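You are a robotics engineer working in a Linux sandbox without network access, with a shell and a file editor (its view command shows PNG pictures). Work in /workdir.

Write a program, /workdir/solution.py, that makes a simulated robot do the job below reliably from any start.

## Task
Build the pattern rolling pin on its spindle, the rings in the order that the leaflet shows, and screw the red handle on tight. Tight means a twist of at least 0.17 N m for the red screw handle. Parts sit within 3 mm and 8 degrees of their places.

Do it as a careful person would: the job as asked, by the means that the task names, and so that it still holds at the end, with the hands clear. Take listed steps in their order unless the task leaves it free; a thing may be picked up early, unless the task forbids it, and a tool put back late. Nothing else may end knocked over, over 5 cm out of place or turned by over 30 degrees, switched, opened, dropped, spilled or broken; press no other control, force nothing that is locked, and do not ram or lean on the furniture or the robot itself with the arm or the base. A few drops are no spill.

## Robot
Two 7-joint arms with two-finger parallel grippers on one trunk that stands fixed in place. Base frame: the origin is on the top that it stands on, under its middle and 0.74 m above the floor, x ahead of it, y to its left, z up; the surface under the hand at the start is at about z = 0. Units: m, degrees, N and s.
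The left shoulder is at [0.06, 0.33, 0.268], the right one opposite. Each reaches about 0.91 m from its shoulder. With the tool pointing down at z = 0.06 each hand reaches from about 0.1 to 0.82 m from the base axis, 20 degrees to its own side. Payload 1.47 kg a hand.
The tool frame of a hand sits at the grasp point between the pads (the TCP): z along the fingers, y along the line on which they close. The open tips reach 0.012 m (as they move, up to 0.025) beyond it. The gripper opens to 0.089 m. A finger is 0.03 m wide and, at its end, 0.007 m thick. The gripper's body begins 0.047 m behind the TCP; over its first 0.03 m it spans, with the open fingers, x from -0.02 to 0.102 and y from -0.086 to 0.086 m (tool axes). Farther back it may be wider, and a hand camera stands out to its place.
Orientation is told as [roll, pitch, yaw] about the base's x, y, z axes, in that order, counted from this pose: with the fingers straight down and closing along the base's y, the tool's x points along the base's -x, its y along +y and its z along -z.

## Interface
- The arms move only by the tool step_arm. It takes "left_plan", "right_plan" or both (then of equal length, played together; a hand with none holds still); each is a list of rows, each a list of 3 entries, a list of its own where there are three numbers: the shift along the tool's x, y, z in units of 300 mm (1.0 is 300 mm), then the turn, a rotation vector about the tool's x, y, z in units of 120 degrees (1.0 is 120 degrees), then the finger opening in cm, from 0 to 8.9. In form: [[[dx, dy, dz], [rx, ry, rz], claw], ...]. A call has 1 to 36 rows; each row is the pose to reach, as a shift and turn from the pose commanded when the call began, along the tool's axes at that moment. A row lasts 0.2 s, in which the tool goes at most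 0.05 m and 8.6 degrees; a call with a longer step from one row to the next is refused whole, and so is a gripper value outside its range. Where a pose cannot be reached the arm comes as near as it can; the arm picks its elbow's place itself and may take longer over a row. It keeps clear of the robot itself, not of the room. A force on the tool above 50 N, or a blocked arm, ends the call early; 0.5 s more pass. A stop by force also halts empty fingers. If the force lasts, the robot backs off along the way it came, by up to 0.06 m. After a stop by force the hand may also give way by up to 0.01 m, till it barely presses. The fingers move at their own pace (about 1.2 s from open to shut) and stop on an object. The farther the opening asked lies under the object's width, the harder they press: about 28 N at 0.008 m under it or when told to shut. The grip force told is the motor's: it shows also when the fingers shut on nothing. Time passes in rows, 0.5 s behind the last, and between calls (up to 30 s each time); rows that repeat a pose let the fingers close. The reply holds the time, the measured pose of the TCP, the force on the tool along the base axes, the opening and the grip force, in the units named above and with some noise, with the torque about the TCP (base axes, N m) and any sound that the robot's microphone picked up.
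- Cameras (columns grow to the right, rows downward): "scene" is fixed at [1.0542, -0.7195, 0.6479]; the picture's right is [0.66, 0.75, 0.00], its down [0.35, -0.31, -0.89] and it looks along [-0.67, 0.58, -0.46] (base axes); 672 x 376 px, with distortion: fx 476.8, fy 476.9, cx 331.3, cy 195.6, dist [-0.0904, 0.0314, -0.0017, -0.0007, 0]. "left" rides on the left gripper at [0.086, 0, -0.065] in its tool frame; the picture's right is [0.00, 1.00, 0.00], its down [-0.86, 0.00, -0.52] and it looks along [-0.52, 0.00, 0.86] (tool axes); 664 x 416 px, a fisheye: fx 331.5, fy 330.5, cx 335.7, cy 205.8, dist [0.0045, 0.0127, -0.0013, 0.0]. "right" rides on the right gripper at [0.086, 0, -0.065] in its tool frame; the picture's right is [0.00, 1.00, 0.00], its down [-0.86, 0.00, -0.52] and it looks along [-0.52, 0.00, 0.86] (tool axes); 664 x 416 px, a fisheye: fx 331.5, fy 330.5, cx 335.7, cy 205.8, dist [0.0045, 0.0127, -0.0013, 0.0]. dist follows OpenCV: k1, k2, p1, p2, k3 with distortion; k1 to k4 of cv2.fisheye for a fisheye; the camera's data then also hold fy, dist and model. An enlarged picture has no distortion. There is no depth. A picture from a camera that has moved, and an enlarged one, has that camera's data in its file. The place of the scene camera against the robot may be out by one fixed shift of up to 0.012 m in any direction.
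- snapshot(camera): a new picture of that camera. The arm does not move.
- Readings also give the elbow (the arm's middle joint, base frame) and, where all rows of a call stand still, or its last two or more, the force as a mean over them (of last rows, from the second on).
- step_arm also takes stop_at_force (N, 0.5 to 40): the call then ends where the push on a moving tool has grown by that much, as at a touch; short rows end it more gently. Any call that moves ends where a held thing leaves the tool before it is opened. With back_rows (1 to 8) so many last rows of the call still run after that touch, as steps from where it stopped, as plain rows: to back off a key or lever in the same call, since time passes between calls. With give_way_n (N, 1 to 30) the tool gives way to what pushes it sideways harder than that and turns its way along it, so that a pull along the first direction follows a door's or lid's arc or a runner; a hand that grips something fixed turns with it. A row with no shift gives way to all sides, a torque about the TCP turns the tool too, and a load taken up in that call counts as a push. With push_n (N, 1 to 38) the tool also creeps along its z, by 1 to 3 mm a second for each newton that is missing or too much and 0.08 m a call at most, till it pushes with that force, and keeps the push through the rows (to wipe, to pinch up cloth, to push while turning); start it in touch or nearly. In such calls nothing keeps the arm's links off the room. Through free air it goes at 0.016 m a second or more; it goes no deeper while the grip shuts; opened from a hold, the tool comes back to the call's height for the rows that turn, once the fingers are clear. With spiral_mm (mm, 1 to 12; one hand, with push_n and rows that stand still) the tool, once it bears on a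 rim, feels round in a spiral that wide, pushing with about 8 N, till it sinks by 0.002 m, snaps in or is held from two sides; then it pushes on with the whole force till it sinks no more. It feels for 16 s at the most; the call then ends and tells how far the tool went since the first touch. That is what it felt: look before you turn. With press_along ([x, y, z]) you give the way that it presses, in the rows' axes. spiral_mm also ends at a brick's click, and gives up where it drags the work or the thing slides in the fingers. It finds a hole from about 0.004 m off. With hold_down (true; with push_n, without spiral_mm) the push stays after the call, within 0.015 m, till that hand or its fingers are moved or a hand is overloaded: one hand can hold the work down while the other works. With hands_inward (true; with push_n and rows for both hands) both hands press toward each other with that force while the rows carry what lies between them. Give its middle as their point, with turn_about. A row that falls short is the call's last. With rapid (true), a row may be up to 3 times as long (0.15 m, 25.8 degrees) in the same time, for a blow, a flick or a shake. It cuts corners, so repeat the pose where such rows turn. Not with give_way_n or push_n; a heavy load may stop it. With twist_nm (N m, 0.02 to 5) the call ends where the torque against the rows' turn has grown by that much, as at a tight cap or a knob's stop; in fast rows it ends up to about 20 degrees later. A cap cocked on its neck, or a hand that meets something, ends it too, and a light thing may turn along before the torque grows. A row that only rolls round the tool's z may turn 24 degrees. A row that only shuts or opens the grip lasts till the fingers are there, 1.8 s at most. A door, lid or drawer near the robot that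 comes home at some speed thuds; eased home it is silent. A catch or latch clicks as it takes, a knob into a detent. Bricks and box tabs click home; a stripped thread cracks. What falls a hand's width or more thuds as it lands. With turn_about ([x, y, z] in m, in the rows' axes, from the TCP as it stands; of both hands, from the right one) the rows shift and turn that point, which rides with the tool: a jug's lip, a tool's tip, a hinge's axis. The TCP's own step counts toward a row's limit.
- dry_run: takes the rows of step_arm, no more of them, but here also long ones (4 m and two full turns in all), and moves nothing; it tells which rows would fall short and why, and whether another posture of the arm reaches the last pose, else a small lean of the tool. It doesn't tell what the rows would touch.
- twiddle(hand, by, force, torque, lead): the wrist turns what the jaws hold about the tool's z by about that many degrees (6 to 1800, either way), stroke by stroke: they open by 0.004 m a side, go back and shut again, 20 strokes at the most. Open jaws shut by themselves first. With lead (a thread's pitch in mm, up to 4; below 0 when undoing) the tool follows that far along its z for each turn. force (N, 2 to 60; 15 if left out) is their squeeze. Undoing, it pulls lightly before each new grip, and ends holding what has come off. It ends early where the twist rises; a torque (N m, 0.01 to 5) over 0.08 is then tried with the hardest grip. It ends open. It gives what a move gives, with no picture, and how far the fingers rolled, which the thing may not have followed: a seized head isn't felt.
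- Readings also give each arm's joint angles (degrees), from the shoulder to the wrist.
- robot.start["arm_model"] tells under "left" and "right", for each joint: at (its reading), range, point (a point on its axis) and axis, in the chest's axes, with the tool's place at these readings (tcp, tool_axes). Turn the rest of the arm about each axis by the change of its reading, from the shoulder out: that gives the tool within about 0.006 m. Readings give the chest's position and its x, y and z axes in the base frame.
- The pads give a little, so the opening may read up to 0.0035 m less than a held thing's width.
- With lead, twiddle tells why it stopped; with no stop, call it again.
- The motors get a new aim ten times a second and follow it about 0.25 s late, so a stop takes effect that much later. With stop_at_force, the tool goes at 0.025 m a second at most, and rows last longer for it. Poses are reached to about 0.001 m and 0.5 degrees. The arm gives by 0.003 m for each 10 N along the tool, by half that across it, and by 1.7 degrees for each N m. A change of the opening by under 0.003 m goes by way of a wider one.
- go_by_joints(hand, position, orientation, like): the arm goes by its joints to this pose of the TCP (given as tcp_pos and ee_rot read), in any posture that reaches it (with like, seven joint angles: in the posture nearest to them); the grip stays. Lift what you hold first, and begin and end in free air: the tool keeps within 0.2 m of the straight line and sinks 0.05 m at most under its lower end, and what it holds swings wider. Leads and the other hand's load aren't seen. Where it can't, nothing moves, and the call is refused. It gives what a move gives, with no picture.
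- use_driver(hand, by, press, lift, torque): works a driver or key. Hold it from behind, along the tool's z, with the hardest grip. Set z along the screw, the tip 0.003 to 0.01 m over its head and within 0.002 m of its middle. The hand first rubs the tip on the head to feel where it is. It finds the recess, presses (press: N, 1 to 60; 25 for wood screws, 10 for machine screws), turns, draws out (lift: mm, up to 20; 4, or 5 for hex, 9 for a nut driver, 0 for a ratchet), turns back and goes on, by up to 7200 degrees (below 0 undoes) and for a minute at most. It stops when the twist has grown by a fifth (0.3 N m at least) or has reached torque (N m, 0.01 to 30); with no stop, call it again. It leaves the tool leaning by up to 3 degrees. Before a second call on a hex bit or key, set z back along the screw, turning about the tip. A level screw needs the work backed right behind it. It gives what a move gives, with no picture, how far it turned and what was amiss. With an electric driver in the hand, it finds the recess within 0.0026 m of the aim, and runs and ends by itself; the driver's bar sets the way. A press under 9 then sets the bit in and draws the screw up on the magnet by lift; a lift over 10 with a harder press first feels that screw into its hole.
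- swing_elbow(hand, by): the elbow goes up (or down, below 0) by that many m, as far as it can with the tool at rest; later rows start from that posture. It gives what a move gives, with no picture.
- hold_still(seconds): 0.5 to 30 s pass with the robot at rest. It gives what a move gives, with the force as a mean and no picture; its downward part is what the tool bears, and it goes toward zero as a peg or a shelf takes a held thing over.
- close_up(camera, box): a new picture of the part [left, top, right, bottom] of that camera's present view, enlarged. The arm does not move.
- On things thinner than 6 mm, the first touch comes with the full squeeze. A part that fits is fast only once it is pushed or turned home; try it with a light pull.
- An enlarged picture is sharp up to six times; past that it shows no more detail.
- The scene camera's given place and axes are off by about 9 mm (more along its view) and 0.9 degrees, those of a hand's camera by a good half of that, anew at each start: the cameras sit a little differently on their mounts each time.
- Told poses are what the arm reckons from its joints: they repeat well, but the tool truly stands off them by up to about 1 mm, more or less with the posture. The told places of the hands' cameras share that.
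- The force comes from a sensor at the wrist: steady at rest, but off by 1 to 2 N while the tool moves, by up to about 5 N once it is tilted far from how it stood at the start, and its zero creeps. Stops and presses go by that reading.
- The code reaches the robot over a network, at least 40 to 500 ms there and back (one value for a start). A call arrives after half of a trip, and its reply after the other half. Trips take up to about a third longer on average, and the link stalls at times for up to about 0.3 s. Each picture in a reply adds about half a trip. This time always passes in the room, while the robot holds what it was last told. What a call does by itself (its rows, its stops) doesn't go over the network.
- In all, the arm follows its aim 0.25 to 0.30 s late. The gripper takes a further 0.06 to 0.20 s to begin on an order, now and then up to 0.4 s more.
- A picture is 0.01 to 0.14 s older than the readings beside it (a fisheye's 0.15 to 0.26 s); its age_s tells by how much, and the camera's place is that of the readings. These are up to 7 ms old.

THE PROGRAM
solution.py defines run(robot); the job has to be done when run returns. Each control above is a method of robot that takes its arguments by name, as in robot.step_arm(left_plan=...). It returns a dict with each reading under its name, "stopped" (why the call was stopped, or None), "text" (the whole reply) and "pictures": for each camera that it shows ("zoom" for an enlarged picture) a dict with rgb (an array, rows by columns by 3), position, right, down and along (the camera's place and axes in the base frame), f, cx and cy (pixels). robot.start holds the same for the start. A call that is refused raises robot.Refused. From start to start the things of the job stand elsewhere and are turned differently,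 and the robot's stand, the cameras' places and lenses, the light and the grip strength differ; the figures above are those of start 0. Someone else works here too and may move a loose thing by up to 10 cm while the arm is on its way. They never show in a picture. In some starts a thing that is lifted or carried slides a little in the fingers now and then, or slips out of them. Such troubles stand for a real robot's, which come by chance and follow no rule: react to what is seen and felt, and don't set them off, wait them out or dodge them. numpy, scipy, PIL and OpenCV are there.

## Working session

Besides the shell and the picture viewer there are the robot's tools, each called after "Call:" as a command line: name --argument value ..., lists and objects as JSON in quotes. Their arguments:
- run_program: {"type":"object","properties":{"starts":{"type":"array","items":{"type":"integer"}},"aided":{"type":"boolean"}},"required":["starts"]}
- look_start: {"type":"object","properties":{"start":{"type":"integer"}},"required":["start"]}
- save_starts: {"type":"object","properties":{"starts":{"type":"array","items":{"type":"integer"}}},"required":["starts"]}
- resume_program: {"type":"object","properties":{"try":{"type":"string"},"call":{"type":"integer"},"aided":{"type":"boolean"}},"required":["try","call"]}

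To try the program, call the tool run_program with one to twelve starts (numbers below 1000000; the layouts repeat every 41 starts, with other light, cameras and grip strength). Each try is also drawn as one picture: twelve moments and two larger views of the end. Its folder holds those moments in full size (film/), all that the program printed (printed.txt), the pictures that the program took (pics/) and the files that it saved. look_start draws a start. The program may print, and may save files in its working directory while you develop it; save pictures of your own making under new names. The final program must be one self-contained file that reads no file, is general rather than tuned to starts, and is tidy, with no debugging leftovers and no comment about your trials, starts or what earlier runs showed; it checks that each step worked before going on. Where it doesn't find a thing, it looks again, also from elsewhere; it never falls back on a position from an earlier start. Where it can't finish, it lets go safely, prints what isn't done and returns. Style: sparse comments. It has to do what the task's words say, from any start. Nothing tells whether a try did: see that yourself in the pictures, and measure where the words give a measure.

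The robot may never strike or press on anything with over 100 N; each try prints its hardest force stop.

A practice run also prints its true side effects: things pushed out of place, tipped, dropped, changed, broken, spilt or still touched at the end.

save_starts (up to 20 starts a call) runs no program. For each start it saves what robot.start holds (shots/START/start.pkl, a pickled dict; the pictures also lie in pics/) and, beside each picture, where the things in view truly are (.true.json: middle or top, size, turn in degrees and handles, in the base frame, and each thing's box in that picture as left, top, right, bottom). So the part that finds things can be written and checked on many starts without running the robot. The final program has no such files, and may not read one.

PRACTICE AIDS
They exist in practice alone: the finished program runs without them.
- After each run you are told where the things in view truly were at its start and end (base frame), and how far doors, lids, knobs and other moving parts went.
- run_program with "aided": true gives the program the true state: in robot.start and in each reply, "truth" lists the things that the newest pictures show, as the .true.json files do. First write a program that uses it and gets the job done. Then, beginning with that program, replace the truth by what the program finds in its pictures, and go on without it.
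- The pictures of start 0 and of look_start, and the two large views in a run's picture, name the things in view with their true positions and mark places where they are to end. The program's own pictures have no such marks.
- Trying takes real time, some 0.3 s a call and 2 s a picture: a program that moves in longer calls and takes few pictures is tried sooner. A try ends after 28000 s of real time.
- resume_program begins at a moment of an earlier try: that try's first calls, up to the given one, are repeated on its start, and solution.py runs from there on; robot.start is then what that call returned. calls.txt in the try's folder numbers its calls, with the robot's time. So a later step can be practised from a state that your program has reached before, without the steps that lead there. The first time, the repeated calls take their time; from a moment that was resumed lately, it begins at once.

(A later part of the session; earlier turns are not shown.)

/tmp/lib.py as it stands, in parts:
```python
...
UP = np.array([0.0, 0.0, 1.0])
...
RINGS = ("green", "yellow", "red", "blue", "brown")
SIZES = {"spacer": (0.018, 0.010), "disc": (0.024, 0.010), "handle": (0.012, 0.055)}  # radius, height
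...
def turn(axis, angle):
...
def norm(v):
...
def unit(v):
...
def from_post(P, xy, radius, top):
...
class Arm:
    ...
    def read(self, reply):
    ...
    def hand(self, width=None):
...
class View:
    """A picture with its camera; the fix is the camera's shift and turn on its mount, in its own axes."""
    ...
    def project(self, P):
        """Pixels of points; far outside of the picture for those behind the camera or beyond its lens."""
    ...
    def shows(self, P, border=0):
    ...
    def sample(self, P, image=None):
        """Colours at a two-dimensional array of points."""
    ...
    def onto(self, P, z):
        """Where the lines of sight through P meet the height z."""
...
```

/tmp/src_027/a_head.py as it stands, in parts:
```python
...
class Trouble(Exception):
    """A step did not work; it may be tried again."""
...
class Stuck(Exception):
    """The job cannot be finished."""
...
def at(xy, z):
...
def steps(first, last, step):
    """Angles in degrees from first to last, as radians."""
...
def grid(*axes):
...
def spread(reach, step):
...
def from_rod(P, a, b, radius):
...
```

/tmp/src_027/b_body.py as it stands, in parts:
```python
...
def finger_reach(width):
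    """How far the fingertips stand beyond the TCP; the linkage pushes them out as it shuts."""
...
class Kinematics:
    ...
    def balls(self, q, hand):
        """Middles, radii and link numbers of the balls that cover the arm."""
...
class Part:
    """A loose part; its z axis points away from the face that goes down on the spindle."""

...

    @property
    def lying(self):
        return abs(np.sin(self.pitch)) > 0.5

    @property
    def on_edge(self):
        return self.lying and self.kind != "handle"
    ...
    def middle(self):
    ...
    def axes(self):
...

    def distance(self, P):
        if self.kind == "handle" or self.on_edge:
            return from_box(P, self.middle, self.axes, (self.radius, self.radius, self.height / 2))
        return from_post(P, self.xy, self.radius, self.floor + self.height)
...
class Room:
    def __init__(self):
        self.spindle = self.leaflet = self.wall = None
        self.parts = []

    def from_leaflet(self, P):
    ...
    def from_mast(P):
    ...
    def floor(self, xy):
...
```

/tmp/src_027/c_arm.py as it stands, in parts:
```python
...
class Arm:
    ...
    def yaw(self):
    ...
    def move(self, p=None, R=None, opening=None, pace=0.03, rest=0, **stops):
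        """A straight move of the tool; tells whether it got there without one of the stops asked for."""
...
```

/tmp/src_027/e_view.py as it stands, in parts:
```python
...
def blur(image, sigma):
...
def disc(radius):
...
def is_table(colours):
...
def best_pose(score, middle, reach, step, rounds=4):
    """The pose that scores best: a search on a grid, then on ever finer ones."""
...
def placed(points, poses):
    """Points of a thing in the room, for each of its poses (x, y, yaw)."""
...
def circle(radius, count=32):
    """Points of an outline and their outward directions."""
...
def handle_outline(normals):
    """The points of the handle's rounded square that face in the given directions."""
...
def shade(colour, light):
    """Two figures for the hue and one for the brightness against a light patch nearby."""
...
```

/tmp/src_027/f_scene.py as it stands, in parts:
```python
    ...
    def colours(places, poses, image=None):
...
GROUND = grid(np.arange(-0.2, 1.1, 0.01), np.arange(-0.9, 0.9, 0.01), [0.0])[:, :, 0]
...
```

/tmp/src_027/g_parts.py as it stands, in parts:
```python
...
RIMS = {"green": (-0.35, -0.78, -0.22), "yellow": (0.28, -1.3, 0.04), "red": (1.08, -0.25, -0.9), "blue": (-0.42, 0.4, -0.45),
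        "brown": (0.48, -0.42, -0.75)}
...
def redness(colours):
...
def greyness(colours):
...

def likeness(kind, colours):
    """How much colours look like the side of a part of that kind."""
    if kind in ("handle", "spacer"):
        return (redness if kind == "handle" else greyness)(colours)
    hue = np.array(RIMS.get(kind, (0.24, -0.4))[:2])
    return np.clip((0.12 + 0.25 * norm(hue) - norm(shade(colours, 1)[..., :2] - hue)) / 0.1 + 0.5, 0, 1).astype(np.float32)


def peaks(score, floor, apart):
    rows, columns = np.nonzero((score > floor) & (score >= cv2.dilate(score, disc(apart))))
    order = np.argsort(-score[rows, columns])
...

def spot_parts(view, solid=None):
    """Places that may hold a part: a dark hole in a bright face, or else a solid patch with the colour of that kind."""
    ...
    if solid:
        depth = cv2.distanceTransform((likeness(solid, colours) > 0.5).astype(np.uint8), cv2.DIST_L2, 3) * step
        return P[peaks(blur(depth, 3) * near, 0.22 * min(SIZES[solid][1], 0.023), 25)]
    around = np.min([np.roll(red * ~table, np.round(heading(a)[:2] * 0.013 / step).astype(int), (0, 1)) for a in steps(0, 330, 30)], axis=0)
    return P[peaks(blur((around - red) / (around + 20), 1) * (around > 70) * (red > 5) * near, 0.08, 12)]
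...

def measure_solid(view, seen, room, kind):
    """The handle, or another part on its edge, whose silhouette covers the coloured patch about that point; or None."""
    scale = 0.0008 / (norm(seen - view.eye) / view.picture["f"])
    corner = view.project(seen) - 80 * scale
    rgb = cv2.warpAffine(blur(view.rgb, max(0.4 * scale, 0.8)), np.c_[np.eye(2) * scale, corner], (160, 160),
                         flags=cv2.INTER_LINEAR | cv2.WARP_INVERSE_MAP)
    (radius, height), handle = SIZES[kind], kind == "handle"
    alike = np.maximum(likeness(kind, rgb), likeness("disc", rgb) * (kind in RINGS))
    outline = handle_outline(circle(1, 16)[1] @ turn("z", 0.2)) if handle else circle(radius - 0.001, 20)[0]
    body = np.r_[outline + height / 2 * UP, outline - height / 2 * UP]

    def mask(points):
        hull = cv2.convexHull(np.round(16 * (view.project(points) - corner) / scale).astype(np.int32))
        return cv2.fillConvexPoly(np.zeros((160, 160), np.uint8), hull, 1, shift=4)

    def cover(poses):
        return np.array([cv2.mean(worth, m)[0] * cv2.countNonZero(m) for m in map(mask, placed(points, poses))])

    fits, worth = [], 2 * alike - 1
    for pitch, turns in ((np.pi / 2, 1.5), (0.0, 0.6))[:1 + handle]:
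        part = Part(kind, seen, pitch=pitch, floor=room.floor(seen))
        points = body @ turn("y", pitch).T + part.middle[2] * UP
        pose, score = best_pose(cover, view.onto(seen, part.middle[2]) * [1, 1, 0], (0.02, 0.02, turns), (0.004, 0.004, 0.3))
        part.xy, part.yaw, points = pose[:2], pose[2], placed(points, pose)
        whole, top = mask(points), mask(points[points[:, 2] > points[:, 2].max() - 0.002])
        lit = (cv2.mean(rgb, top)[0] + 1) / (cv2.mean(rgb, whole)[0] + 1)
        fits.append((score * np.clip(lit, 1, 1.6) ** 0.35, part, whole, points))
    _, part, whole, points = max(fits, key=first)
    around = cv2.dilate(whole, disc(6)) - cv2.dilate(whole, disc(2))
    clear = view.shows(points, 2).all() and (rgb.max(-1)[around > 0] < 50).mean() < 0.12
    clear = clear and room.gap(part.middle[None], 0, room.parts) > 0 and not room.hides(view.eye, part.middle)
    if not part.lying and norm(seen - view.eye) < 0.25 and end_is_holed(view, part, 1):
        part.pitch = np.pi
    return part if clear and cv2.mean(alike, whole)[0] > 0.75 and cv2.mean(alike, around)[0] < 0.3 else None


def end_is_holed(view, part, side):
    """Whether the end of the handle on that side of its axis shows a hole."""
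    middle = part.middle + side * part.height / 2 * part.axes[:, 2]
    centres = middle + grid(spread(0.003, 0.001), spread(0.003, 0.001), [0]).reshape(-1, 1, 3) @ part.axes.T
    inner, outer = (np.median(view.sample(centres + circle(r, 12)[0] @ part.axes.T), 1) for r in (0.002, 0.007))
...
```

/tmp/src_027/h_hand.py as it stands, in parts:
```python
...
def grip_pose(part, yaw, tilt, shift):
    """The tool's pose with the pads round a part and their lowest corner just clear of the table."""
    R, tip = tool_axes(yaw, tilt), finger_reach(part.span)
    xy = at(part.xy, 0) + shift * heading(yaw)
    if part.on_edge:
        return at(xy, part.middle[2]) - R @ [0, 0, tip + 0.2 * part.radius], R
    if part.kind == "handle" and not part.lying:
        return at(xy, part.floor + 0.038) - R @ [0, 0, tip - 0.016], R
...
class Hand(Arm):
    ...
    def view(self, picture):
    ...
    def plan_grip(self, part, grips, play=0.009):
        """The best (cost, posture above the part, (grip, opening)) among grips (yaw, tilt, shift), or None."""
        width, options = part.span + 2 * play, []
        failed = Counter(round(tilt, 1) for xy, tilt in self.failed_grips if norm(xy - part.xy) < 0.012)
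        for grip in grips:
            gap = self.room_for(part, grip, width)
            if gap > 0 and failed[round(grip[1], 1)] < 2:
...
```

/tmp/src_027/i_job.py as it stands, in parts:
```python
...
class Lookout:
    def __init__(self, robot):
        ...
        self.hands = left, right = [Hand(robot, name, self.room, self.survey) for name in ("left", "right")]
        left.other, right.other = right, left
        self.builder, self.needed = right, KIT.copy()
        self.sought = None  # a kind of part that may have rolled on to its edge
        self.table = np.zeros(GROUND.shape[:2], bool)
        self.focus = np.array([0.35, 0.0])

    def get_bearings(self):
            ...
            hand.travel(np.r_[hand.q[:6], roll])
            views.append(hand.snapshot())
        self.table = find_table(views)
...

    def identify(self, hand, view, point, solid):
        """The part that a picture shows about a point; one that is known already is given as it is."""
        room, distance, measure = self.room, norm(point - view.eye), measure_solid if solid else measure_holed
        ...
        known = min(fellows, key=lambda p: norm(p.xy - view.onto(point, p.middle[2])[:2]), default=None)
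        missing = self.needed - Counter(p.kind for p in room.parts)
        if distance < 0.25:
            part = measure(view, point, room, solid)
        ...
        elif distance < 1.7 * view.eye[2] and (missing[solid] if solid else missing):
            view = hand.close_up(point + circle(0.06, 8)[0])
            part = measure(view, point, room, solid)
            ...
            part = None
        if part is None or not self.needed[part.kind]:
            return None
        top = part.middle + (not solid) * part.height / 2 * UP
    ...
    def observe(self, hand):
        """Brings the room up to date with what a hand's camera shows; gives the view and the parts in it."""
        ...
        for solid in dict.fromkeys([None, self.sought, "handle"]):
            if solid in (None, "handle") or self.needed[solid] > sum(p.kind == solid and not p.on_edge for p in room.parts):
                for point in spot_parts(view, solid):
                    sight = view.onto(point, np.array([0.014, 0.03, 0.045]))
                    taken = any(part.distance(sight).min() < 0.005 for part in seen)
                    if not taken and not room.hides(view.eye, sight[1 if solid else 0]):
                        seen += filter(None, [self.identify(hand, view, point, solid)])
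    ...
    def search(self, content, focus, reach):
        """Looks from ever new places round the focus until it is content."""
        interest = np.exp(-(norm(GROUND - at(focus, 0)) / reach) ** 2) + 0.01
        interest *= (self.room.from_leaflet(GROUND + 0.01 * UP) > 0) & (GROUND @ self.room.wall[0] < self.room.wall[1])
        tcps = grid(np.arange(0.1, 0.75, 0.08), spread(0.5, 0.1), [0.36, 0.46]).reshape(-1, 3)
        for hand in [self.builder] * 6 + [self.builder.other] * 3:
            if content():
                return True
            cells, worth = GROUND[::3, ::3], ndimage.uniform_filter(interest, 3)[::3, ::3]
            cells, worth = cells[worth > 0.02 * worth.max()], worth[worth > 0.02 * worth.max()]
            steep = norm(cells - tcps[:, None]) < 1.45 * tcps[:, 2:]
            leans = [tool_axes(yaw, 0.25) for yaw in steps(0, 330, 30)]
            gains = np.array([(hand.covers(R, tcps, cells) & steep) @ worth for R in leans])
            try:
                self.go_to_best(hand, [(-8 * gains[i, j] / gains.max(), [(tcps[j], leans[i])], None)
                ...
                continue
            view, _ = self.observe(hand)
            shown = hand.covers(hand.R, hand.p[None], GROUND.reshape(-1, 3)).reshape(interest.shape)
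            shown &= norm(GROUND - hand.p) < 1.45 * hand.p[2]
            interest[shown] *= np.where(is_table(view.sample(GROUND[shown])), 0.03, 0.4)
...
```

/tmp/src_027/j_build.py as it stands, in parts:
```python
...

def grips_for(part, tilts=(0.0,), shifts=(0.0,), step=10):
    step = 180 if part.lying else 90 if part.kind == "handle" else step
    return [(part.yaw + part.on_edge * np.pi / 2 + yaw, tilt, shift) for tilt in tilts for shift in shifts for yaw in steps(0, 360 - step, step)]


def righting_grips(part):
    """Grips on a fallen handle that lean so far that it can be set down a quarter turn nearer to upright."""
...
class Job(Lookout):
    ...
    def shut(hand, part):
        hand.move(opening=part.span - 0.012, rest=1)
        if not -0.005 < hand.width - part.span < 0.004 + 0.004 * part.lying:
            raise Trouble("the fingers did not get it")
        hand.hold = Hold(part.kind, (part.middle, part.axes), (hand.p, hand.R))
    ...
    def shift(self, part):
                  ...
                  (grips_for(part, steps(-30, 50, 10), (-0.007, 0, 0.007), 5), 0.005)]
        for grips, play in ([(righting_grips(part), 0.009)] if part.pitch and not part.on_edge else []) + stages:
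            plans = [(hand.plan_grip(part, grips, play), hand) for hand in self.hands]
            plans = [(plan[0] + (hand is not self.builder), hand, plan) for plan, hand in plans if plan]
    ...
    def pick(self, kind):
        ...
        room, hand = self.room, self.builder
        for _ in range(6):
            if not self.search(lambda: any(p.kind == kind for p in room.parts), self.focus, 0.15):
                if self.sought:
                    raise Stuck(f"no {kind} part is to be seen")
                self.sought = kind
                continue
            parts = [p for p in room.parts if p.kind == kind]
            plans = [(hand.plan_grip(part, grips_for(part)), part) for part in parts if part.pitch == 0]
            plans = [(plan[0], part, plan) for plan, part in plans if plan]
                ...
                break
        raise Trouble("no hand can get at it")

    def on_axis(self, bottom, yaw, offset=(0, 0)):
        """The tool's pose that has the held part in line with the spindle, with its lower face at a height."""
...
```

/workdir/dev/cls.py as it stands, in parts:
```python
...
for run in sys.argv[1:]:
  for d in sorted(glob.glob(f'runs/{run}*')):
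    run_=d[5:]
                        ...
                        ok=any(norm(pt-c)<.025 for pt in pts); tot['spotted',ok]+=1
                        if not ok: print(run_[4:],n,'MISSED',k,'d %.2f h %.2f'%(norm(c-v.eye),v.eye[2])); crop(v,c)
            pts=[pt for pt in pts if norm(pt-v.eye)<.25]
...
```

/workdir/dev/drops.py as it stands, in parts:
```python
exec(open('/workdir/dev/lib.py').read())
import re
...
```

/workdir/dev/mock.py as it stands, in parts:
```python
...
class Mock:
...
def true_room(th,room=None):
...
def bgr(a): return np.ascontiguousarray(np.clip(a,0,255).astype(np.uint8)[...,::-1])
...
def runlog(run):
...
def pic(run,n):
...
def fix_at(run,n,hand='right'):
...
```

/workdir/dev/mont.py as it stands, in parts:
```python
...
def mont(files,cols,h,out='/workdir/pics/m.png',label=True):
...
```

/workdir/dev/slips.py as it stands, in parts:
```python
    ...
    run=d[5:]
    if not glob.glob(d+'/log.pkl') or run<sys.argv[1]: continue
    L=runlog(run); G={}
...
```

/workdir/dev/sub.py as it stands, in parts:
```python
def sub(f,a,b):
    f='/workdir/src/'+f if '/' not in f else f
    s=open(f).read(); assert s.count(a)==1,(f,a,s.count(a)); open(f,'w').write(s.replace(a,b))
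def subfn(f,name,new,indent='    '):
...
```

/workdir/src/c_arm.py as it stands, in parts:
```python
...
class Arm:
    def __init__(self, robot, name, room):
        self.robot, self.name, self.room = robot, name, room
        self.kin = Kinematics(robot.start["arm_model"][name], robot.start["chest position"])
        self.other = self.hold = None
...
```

```bash
cd /workdir; cat > /tmp/p1.py <<'E'
exec(open('/workdir/dev/sub.py').read())
sub('b_body.py','''    @property
    def span(self):
        """Its width between the pads."""
        return self.height if self.on_edge else 2 * self.radius

''','')
sub('b_body.py','''    def distance(self, P):
        if self.kind == "handle" or self.on_edge:
''','''    def held_by_ends(self, yaw):
        return self.lying and abs(np.sin(yaw - self.yaw)) > 0.7

    def span(self, yaw):
        """Its width between the pads of a hand that has that yaw."""
        return self.height if self.held_by_ends(yaw) else 2 * self.radius

    def distance(self, P):
        if self.kind == "handle" or self.on_edge:
''')
sub('b_body.py','''        self.parts = []
''','''        self.parts, self.shoulders = [], []
''')
subfn('b_body.py','hides','''
    def from_fixtures(self, P):
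        gaps = [self.from_mast(P)] + [from_post(P, xy, *size) for xy in self.shoulders for size in ((0.063, 0.015), (0.05, 0.3))]
        if self.spindle:
            gaps.append(self.spindle.distance(P) - 0.004)
        if self.leaflet is not None:
            gaps.append(self.from_leaflet(P))
        return np.min(gaps, axis=0)

    def hides(self, eye, P, depth=0.005):
        """Whether the lines of sight to points near the table go that deep into a fixed thing."""
        ray = P[..., None, :] + (eye - P)[..., None, :] * np.geomspace(0.01, 0.9, 40)[:, None]
        return (self.from_fixtures(ray) < -depth).any(-1)
''')
sub('i_job.py','''        left.other, right.other = right, left
''','''        left.other, right.other = right, left
        self.room.shoulders = [hand.kin.shoulder for hand in self.hands]
''')
subfn('g_parts.py','likeness','''
def likeness(kind, colours):
    """How much colours look like the side of a part of that kind."""
    if kind == "handle":
        return redness(colours)
    if kind == "spacer":
        return greyness(colours) * np.clip((colours[..., 0] - BRIGHT) / 30, 0, 1)
    hue = np.array(RIMS.get(kind, (0.24, -0.4))[:2])
    return np.clip((0.12 + 0.25 * norm(hue) - norm(shade(colours, 1)[..., :2] - hue)) / 0.1 + 0.5, 0, 1).astype(np.float32)
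''','')
sub('g_parts.py','BARE = ','BRIGHT = 100\nBARE = ')
sub('g_parts.py','def spot_parts(view, solid=None):','def spot_parts(view, room, solid=None):')
sub('g_parts.py','''        depth = cv2.distanceTransform((likeness(solid, colours) > 0.5).astype(np.uint8), cv2.DIST_L2, 3) * step
        return P[peaks(blur(depth, 3) * near, 0.22 * min(SIZES[solid][1], 0.023), 25)]
''','''        alike = near & (likeness(solid, colours) > 0.5)
        if solid != "handle":
            alike[alike] = ~room.hides(view.eye, view.onto(P[alike], 0), 0)
        depth = blur(cv2.distanceTransform(alike.astype(np.uint8), cv2.DIST_L2, 3) * step, 3)
        found = peaks(depth, 0.22 * min(SIZES[solid][1], 0.023), 25)
        return P[found][depth[found] < 0.028]
''')
subfn('g_parts.py','measure_solid','''
def measure_solid(view, seen, room, kind):
    """The handle, or another part on its edge, whose silhouette covers the coloured patch about that point; or None."""
    step, sight, distance = 0.0008, unit(seen - view.eye), norm(seen - view.eye)
    across = unit(np.cross(view.axes[:, 1], sight))
    frame = np.array([np.cross(sight, across), across])
    P = seen + step * (grid(np.arange(160), np.arange(160)) - 80) @ frame
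    rgb = view.sample(P, blur(view.rgb, max(0.4 * step * view.picture["f"] / distance, 0.8)))
    (radius, height), handle = SIZES[kind], kind == "handle"
    alike = np.maximum(likeness(kind, rgb), likeness("disc", rgb) * (kind in RINGS))
    fixture = np.kron(room.hides(view.eye, view.onto(P[2::4, 2::4], 0), -0.003), np.ones((4, 4))) > 0
    own = alike * (handle | ~fixture)
    outline = handle_outline(circle(1, 16)[1] @ turn("z", 0.2)) if handle else circle(radius - 0.001, 20)[0]
    body = np.r_[outline + height / 2 * UP, outline - height / 2 * UP]

    def mask(points):
        rays = points - view.eye
        pixels = (rays @ frame[::-1].T) * (distance / step / (rays @ sight))[:, None] + 80
        return cv2.fillConvexPoly(np.zeros((160, 160), np.uint8), cv2.convexHull(np.round(16 * pixels).astype(np.int32)), 1, shift=4)

    def cover(poses):
        return np.array([cv2.mean(worth, m)[0] * cv2.countNonZero(m) for m in map(mask, placed(points, poses))])

    fits, worth = [], 0.8 * own + 1.2 * alike - 1
    for pitch, turns in ((np.pi / 2, 1.5), (0.0, 0.6))[:1 + handle]:
        part = Part(kind, seen, pitch=pitch, floor=room.floor(seen))
        points = body @ turn("y", pitch).T + part.middle[2] * UP
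        pose, score = best_pose(cover, view.onto(seen, part.middle[2]) * [1, 1, 0], (0.02, 0.02, turns), (0.004, 0.004, 0.3))
        part.xy, part.yaw, points = pose[:2], pose[2], placed(points, pose)
        whole, top = mask(points), mask(points[points[:, 2] > points[:, 2].max() - 0.002])
        lit = (cv2.mean(rgb, top)[0] + 1) / (cv2.mean(rgb, whole)[0] + 1)
        fits.append((score * np.clip(lit, 1, 1.6) ** 0.35, part, whole, points))
    _, part, whole, points = max(fits, key=first)
    around, whole = cv2.dilate(whole, disc(6)) > cv2.dilate(whole, disc(2)), whole > 0
    clear = view.shows(points, 2).all() and ((rgb.max(-1) < 50) & ~fixture)[around].mean() < 0.12
    clear = clear and (is_table(rgb) | fixture)[around].mean() > 0.45 and not room.hides(view.eye, part.middle)
    if not part.lying and distance < 0.25 and end_is_holed(view, part, 1):
        part.pitch = np.pi
    DBG[:]=[clear, alike[whole].mean(), own[whole].mean(), own[around].mean(),(is_table(rgb) | fixture)[around].mean(),rgb,whole,fixture,part]
    return part if clear and alike[whole].mean() > 0.75 and own[whole].mean() > 0.35 and own[around].mean() < 0.3 else None
''','')
sub('g_parts.py','BRIGHT = 100\n','BRIGHT = 100\nDBG=[]\n')
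sub('i_job.py','spot_parts(view, solid)','spot_parts(view, room, solid)')
E
python3 /tmp/p1.py; cat > dev/edge.py <<'E'
exec(open('dev/lib.py').read())
# on-edge detection: true hits and false alarms
import re
out=[];tot=Counter()
kinds=sys.argv[1].split(',')
def run_room(run_):
    s=int(run_.split('start')[1])%41; room=true_room(things(s)); room.spindle.level=.2
    m=re.search(r'bearings \[(.*?)\]',open(f'runs/{run_}/dev.txt').read()); room.leaflet=np.array(m[1].split(),float)
    st=Mock(s).start; room.shoulders=[Kinematics(st['arm_model'][h],st['chest position']).shoulder for h in('left','right')]
    return room
def tile(txt):
    im=bgr(DBG[5]); im=cv2.resize(im,None,fx=1.5,fy=1.5)
    for m,c in ((DBG[6],(255,0,255)),(DBG[7],(255,255,0))):
        cv2.drawContours(im,cv2.findContours(cv2.resize(m.astype(np.uint8),None,fx=1.5,fy=1.5),cv2.RETR_LIST,cv2.CHAIN_APPROX_NONE)[0],-1,c,1)
    cv2.putText(im,txt,(2,12),0,.4,(0,255,255),1); cv2.putText(im,' '.join('%.2f'%x for x in DBG[:5]),(2,232),0,.4,(0,255,255),1); out.append(im)
for run in sys.argv[2:]:
  run,_,rg=run.partition(':'); lo,hi=map(int,rg.split('-')) if rg else (0,9999)
  for d in sorted(glob.glob(f'runs/{run}*')):
    run_=d[5:]
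    if not glob.glob(d+'/log.pkl'): continue
    L=runlog(run_); room=run_room(run_); last=None
    for n,(name,kw,r) in L.items():
        if name not in('snapshot','close_up') or not r.get('truth') or kw['camera']=='scene' or not lo<=n<=hi: continue
        v=View(pic(run_,n),fix_at(run_,max(n-1,45),kw['camera']))
        edge=[t for t in r['truth'] if kind_of(t['name']) is not None and (60<t['tilt']<120 or 'handle' in t['name']) and 0<t['centre'][2]<.04]
        if name=='snapshot':
            flat=[Part(kind_of(t['name']),t['centre'],np.radians(t['yaw'])) for t in r['truth'] if kind_of(t['name']) and t not in edge and t['centre'][2]<.04]
            pts=[]
            for pt,k in [(pt,k) for k in kinds for pt in spot_parts(v,room,k)]:
                sight=v.onto(pt,np.array([.014,.03,.045]))
                if k and not room.hides(v.eye,sight[1]) and not any(p.distance(sight).min()<.005 for p in flat): pts.append((pt,k))
            last=(pts,v.eye); tot.update(k for _,k in pts if norm(_-v.eye)<1.7*v.eye[2]); tot['views']+=1
            for t in edge:
                if kind_of(t['name']) in kinds and kind_of(t['name'])!='handle': print(run_[4:],n,'  edge in view',kind_of(t['name']),'d %.2f h %.2f'%(norm(t['centre']-v.eye),v.eye[2]),'spotted',any(k==kind_of(t['name']) and norm(v.onto(pt,.03)-t['centre'])<.035 for pt,k in pts))
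        elif last and norm(last[1]-v.eye)<.001: pts=[(pt,k) for pt,k in last[0] if norm(v.project(pt)/v.size-.5)<.2]
        else: continue
        for pt,k in pts:
            if norm(pt-v.eye)>1.7*v.eye[2]: continue
            p=measure_solid(v,pt,room,k)
            t=[t for t in edge if kind_of(t['name'])==k and norm(DBG[-1].xy-t['centre'][:2])<.025]
            tot[k,bool(t),bool(p)]+=1
            if k=='handle' and bool(t)==bool(p): continue
            if p: print(run_[4:],n,name,k,('ok %s yaw %.0f vs %s'%(((p.xy-t[0]['centre'][:2])*1000).round(1),np.degrees(p.yaw)%180,t[0]['yaw']%180)) if t else 'FALSE %s'%p.xy)
            if p or t: tile('%s %d %s %s'%(run_[9:],n,k,'ok' if p and t else 'FALSE' if p else 'missed'))
print(tot)
if out: mont(out[:48],6,240)
E
time python3 dev/edge.py spacer 027_start35:203-400
```

```text
start35 213   edge in view spacer d 0.65 h 0.55 spotted True
start35 213 snapshot spacer ok [-1.  3.] yaw 88 vs 5.0
start35 216   edge in view spacer d 0.72 h 0.55 spotted False
start35 221   edge in view spacer d 0.86 h 0.55 spotted False
start35 228   edge in view spacer d 0.57 h 0.55 spotted True
start35 228 snapshot spacer ok [ 0.8 -0.2] yaw 106 vs 4.0
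start35 233   edge in view spacer d 0.77 h 0.55 spotted False
start35 233 snapshot spacer FALSE [-0.0716  0.0122]
start35 233 snapshot spacer FALSE [-0.0172 -0.3133]
start35 233 snapshot spacer FALSE [-0.0236 -0.1289]
start35 234 close_up spacer FALSE [-0.0159 -0.313 ]
start35 239   edge in view spacer d 1.02 h 0.55 spotted False
start35 248   edge in view spacer d 0.77 h 0.54 spotted True
start35 248 snapshot spacer FALSE [0.7125 0.0933]
start35 248 snapshot spacer ok [6.1 0.4] yaw 102 vs 9.0
start35 259   edge in view spacer d 0.60 h 0.54 spotted True
start35 270   edge in view spacer d 0.59 h 0.55 spotted False
start35 270 snapshot spacer FALSE [-0.0101  0.3274]
start35 281   edge in view spacer d 0.63 h 0.55 spotted False
start35 281 snapshot spacer FALSE [-0.0223 -0.3249]
start35 297 close_up spacer FALSE [-0.023  0.324]
start35 305 close_up spacer FALSE [-0.0239 -0.324 ]
start35 310   edge in view spacer d 0.65 h 0.55 spotted False
start35 310 snapshot spacer FALSE [-0.0113  0.336 ]
Counter({'spacer': 62, ('spacer', False, False): 61, 'views': 11, ('spacer', False, True): 10, ('spacer', True, True): 3, ('spacer', True, False): 1})
real	0m10.004s
user	0m9.722s
sys	0m0.500s
```

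View /workdir/pics/m.png

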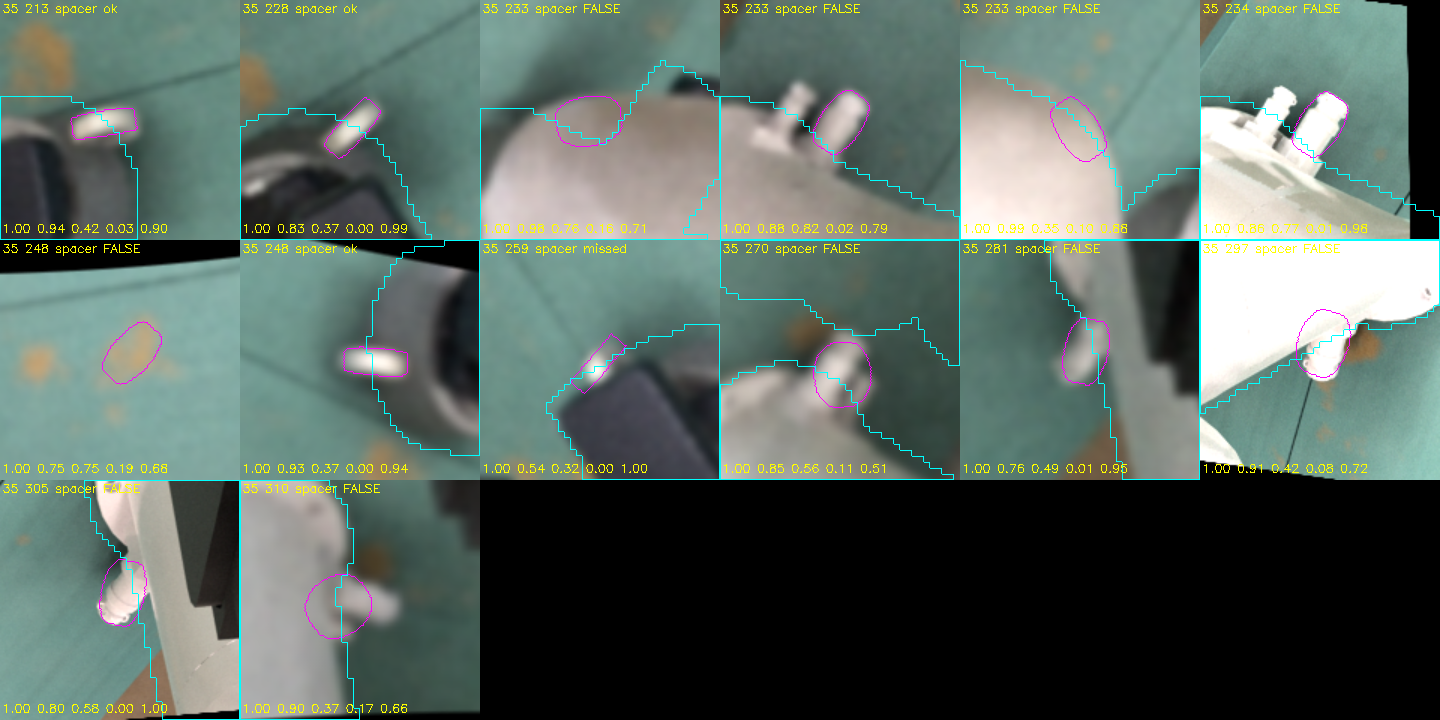

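```bash
cd /workdir; cat > /tmp/p2.py <<'E'
exec(open('/workdir/dev/sub.py').read())
sub('b_body.py','''        gaps = [self.from_mast(P)] + [from_post(P, xy, *size) for xy in self.shoulders for size in ((0.063, 0.015), (0.05, 0.3))]
''','''        gaps = [self.from_mast(P)]
        for x, y, _ in self.shoulders:  # an arm's flange, its column and its plugs
            gaps += [from_post(P, (x, y), 0.063, 0.015), from_post(P, (x, y), 0.05, 0.3), from_post(P, (x - 0.06, y), 0.036, 0.06)]
''')
sub('i_job.py','''    def identify(self, hand, view, point, solid):
''','''    def screened(self, view, point):
        """Whether an arm or a fixed thing stands between a camera and a point."""
        for hand in self.hands:
            middles, radii, link = hand.kin.balls(hand.q, hand.body())
            if (from_rod(middles, view.eye, point, radii)[(link > 0) & (link < 6)] < 0).any():
                return True
        return self.room.hides(view.eye, point)

    def stock(self):
        return [part for part in self.room.parts if part not in self.beyond_reach]

    def identify(self, hand, view, point, solid):
''')
sub('i_job.py','''        missing = self.needed - Counter(p.kind for p in room.parts)
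''','''        missing = self.needed - Counter(p.kind for p in self.stock())
''')
sub('i_job.py','''        if part is None or not self.needed[part.kind]:
''','''        if part is None or not self.needed[part.kind] or self.screened(view, part.middle):
''')
sub('i_job.py','''not p.on_edge for p in room.parts):''','''not p.on_edge for p in self.stock()):''')
sub('i_job.py','''not room.hides(view.eye, sight[1 if solid else 0]):''','''not self.screened(view, sight[1 if solid else 0]):''')
sub('i_job.py','''        self.sought = None  # a kind of part that may have rolled on to its edge
''','''        self.sought = None  # a kind of part that may have rolled on to its edge
        self.beyond_reach = []
''')
sub('g_parts.py',''' > 0.45 and not room.hides(view.eye, part.middle)
''',''' > 0.45
''')
sub('i_job.py','''        interest *= (self.room.from_leaflet(GROUND + 0.01 * UP) > 0) & (GROUND @ self.room.wall[0] < self.room.wall[1])
        tcps = grid(np.arange(0.1, 0.75, 0.08), spread(0.5, 0.1), [0.36, 0.46]).reshape(-1, 3)
''','''        interest *= (self.room.from_fixtures(GROUND + 0.005 * UP) > 0) & (GROUND @ self.room.wall[0] < self.room.wall[1])
        tcps = grid(np.arange(0.1, 0.75, 0.08), spread(0.5, 0.1), [0.36, 0.46]).reshape(-1, 3)
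        fresh = np.ones(len(tcps))
''')
sub('i_job.py','''            cells, worth = GROUND[::3, ::3], ndimage.uniform_filter(interest, 3)[::3, ::3]
''','''            likely = interest * (0.1 + ndimage.binary_dilation(self.table, iterations=5))
            cells, worth = GROUND[::3, ::3], ndimage.uniform_filter(likely, 3)[::3, ::3]
''')
sub('i_job.py','''@ worth for R in leans])
''','''@ worth for R in leans]) * fresh
''')
sub('i_job.py','''            view, _ = self.observe(hand)
            shown =''','''            view, _ = self.observe(hand)
            fresh[norm(tcps - hand.p) < 0.15] *= 0.5
            shown =''')
# second grip direction
sub('h_hand.py','finger_reach(part.span)','finger_reach(part.span(yaw))')
sub('h_hand.py','''        return at(xy, part.middle[2]) - R @ [0, 0, tip + 0.2 * part.radius], R
''','''        past_middle = -0.2 * part.radius if part.held_by_ends(yaw) else 0.006
        return at(xy, part.middle[2]) - R @ [0, 0, tip - past_middle], R
''')
sub('h_hand.py','''        width, options = part.span + 2 * play, []
        failed = Counter(round(tilt, 1) for xy, tilt in self.failed_grips if norm(xy - part.xy) < 0.012)
        for grip in grips:
''','''        width, options = part.span(grips[0][0]) + 2 * play, []
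        failed = Counter(round(tilt, 1) for xy, tilt in self.failed_grips if norm(xy - part.xy) < 0.012)
        for grip in grips:
''')
sub('j_build.py','''        hand.move(opening=part.span - 0.012, rest=1)
        if not -0.005 < hand.width - part.span < 0.004 + 0.004 * part.lying:
''','''        span = part.span(hand.yaw)
        hand.move(opening=span - 0.012, rest=1)
        if not -0.005 < hand.width - span < 0.004 + 0.004 * part.lying:
''')
sub('j_build.py','''def grips_for(part, tilts=(0.0,), shifts=(0.0,), step=10):
    step = 180 if part.lying else 90 if part.kind == "handle" else step
    return [(part.yaw + part.on_edge * np.pi / 2 + yaw, tilt, shift) for tilt in tilts for shift in shifts for yaw in steps(0, 360 - step, step)]
''','''def grips_for(part, tilts=(0.0,), shifts=(0.0,), step=10, crosswise=False):
    """Grips (yaw, tilt, shift) on a part; one that lies is taken by its narrow way, unless crosswise."""
    step = 180 if part.lying else 90 if part.kind == "handle" else step
    yaws = part.yaw + (part.on_edge != crosswise) * np.pi / 2 + steps(0, 360 - step, step)
    return [(yaw, tilt, shift) for tilt in tilts for shift in shifts for yaw in yaws]
''')
sub('j_build.py','''        for grips, play in ([(righting_grips(part), 0.009)] if part.pitch and not part.on_edge else []) + stages:
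''','''        if part.pitch and not part.on_edge:
            stages.insert(0, (righting_grips(part), 0.009))
        if part.lying:
            stages.append((grips_for(part, steps(-30, 50, 10), spread(0.012, 0.006), crosswise=True), 0.006))
        for grips, play in stages:
''')
sub('j_build.py','''        for _ in range(6):
            if not self.search(lambda: any(p.kind == kind for p in room.parts), self.focus, 0.15):
                if self.sought:
                    raise Stuck(f"no {kind} part is to be seen")
                self.sought = kind
                continue
            parts = [p for p in room.parts if p.kind == kind]
''','''        for _ in range(10):
            if not self.search(lambda: any(p.kind == kind for p in self.stock()), self.focus, 0.15):
                if self.sought:
                    raise Stuck(f"no {kind} part is to be seen where a hand can get at it")
                self.sought = kind
                continue
            parts = [p for p in self.stock() if p.kind == kind]
''')
sub('j_build.py','''                break
        raise Trouble("no hand can get at it")
''','''                self.beyond_reach += parts
        raise Trouble("it cannot be brought to a place where it can be taken")
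''')
sub('j_build.py','''            self.sought = None
''','''            self.sought, self.beyond_reach = None, []
''')
s=open('/workdir/dev/edge.py').read()
s=s.replace("not room.hides(v.eye,sight[1])","not scr(v,sight[1])").replace("p=measure_solid(v,pt,room,k)\n","p=measure_solid(v,pt,room,k); p=None if p and scr(v,p.middle) else p\n")
s=s.replace("L=runlog(run_); room=run_room(run_); last=None","L=runlog(run_); room=run_room(run_); last=None; J=Lookout(Mock(int(run_.split('start')[1])%41)); J.room=room; scr=J.screened")
s=s.replace("    for n,(name,kw,r) in L.items():\n","    for n,(name,kw,r) in L.items():\n        if 'left_tcp_pos' in r: [h.read(r) for h in J.hands]\n")
open('/workdir/dev/edge.py','w').write(s)
E
python3 /tmp/p2.py; time python3 dev/edge.py spacer 027_start35:203-400 028_start15:400-800 024_start8
```

```text
start35 213   edge in view spacer d 0.65 h 0.55 spotted True
start35 213 snapshot spacer ok [-1.  3.] yaw 88 vs 5.0
start35 216   edge in view spacer d 0.72 h 0.55 spotted False
start35 221   edge in view spacer d 0.86 h 0.55 spotted False
start35 228   edge in view spacer d 0.57 h 0.55 spotted True
start35 228 snapshot spacer ok [ 0.8 -0.2] yaw 106 vs 4.0
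start35 233   edge in view spacer d 0.77 h 0.55 spotted False
start35 233 snapshot spacer FALSE [-0.0716  0.0122]
start35 233 snapshot spacer FALSE [-0.0236 -0.1289]
start35 239   edge in view spacer d 1.02 h 0.55 spotted False
start35 248   edge in view spacer d 0.77 h 0.54 spotted True
start35 248 snapshot spacer FALSE [0.7125 0.0933]
start35 248 snapshot spacer ok [6.1 0.4] yaw 102 vs 9.0
start35 259   edge in view spacer d 0.60 h 0.54 spotted True
start35 270   edge in view spacer d 0.59 h 0.55 spotted False
start35 281   edge in view spacer d 0.63 h 0.55 spotted False
start35 310   edge in view spacer d 0.65 h 0.55 spotted False
start15 406 snapshot spacer FALSE [0.6558 0.214 ]
start15 406 snapshot spacer FALSE [0.6649 0.1479]
start15 416 snapshot spacer FALSE [0.6611 0.1343]
start15 454 snapshot spacer FALSE [0.6594 0.1349]
start15 454 snapshot spacer FALSE [0.6642 0.1015]
start15 454 snapshot spacer FALSE [0.6542 0.1791]
start15 456 close_up spacer FALSE [0.6564 0.1804]
start15 458 close_up spacer FALSE [0.6676 0.1012]
start15 459 close_up spacer FALSE [0.6631 0.1307]
start15 470 close_up spacer FALSE [0.6567 0.1807]
start15 519 snapshot spacer FALSE [0.658  0.1449]
start15 523 close_up spacer FALSE [0.6577 0.1625]
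start15 546 snapshot spacer FALSE [0.6849 0.0457]
start15 562 snapshot spacer FALSE [-0.0125 -0.1651]
start15 565 close_up spacer FALSE [-0.0117 -0.1686]
start15 754 snapshot spacer FALSE [0.6633 0.1025]
start15 769 close_up spacer FALSE [0.6648 0.1025]
start8 85   edge in view spacer d 0.29 h 0.20 spotted False
start8 104   edge in view spacer d 0.38 h 0.20 spotted False
start8 122   edge in view spacer d 0.32 h 0.20 spotted True
start8 138   edge in view spacer d 0.39 h 0.20 spotted False
start8 153   edge in view spacer d 0.56 h 0.54 spotted True
start8 153 snapshot spacer ok [-1.2 -3.2] yaw 79 vs 170.0
start8 159   edge in view spacer d 0.39 h 0.20 spotted False
start8 176   edge in view spacer d 0.58 h 0.54 spotted True
start8 176 snapshot spacer ok [ 0.8 -2.5] yaw 80 vs 170.0
start8 181   edge in view spacer d 0.55 h 0.54 spotted True
start8 181 snapshot spacer ok [ 0.2 -2.4] yaw 78 vs 170.0
start8 212 close_up spacer ok [-0.1 -2.4] yaw 81 vs 170.0
start8 217   edge in view spacer d 0.18 h 0.17 spotted True
start8 217 snapshot spacer ok [ 0.3 -1.9] yaw 80 vs 170.0
start8 337 snapshot spacer FALSE [0.8993 0.4357]
start8 337 snapshot spacer FALSE [ 0.6793 -0.0778]
start8 338 close_up spacer FALSE [0.896  0.4341]
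start8 347 snapshot spacer FALSE [ 0.1761 -0.4027]
start8 400 snapshot spacer FALSE [ 0.68   -0.0731]
start8 409 snapshot spacer FALSE [ 0.1754 -0.3934]
Counter({('spacer', False, False): 397, 'spacer': 308, 'views': 67, ('spacer', False, True): 26, ('spacer', True, True): 8, ('spacer', True, False): 1})
real	1m6.889s
user	1m3.822s
sys	0m3.158s
```

View /workdir/pics/m.png

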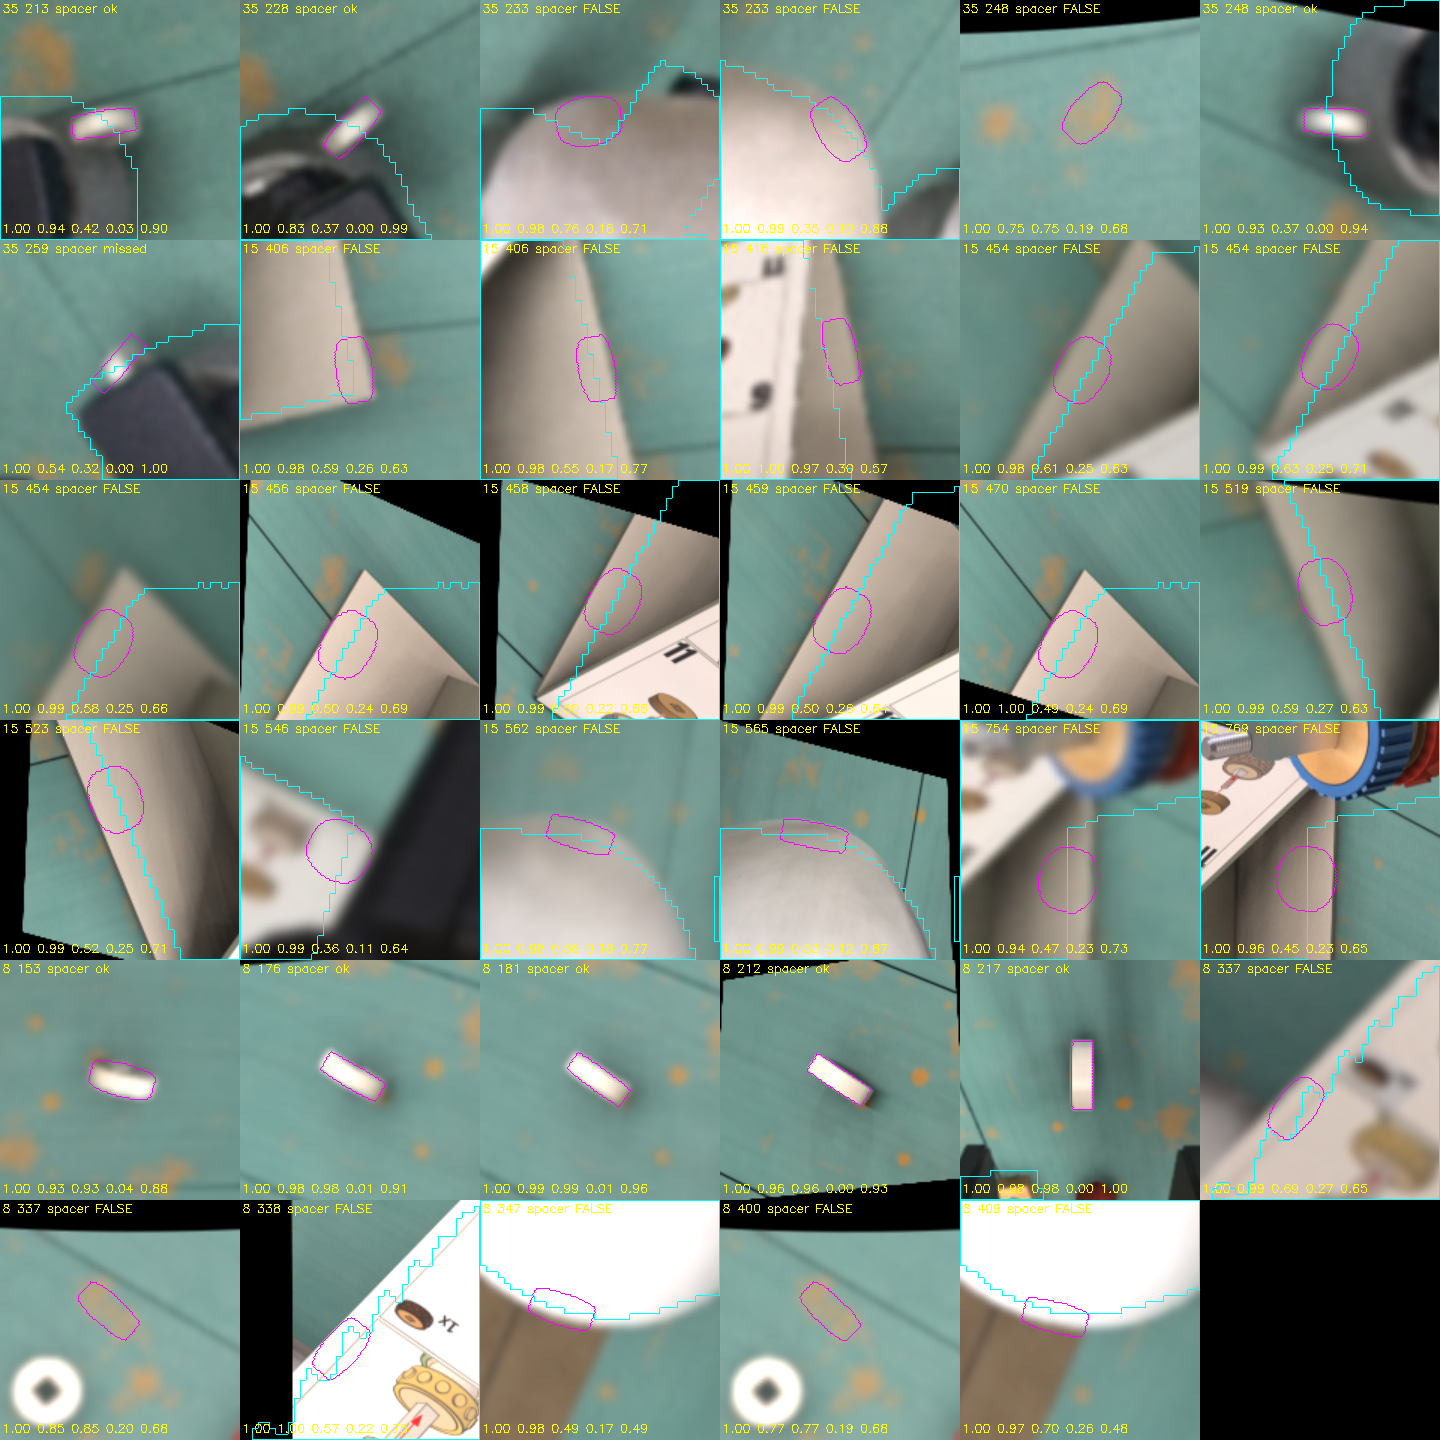

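```bash
cd /workdir; cat > /tmp/p3.py <<'E'
exec(open('/workdir/dev/sub.py').read())
sub('g_parts.py','own[whole].mean() > 0.35 and own[around].mean() < 0.3 else','own[whole].mean() > 0.3 and (own + alike)[around].mean() < 0.56 else')
sub('g_parts.py','own[around].mean(),','(own+alike)[around].mean(),')
E
python3 /tmp/p3.py; (python3 dev/edge.py spacer 027_start35:203-400 028_start15:400-800 024_start8 | grep -v "edge in" > /tmp/e1.txt; cp pics/m.png pics/m1.png) ; python3 dev/edge.py brown,disc,green,yellow,blue,red 028_start33:394-700 028_start38:486-560 024_start8:60-330 | grep -v "edge in" > /tmp/e2.txt; cat /tmp/e1.txt /tmp/e2.txt
```

```text
Still running in the background as job /tmp/bash_jobs.1000/c2510c21a803 (pid 7602).
```

View /workdir/pics/m.png

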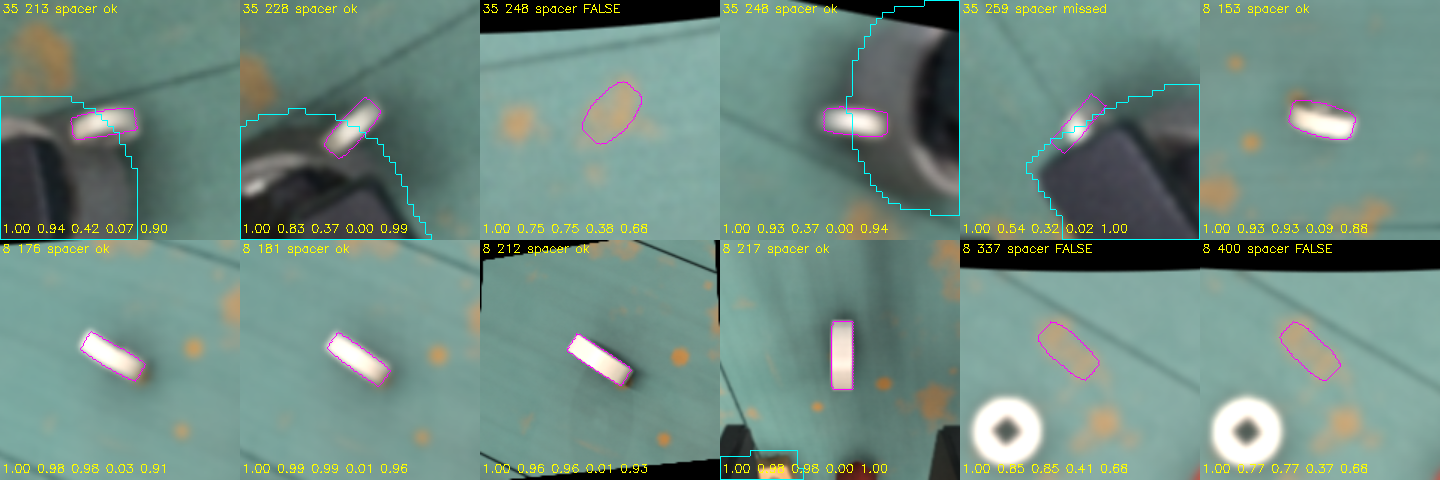

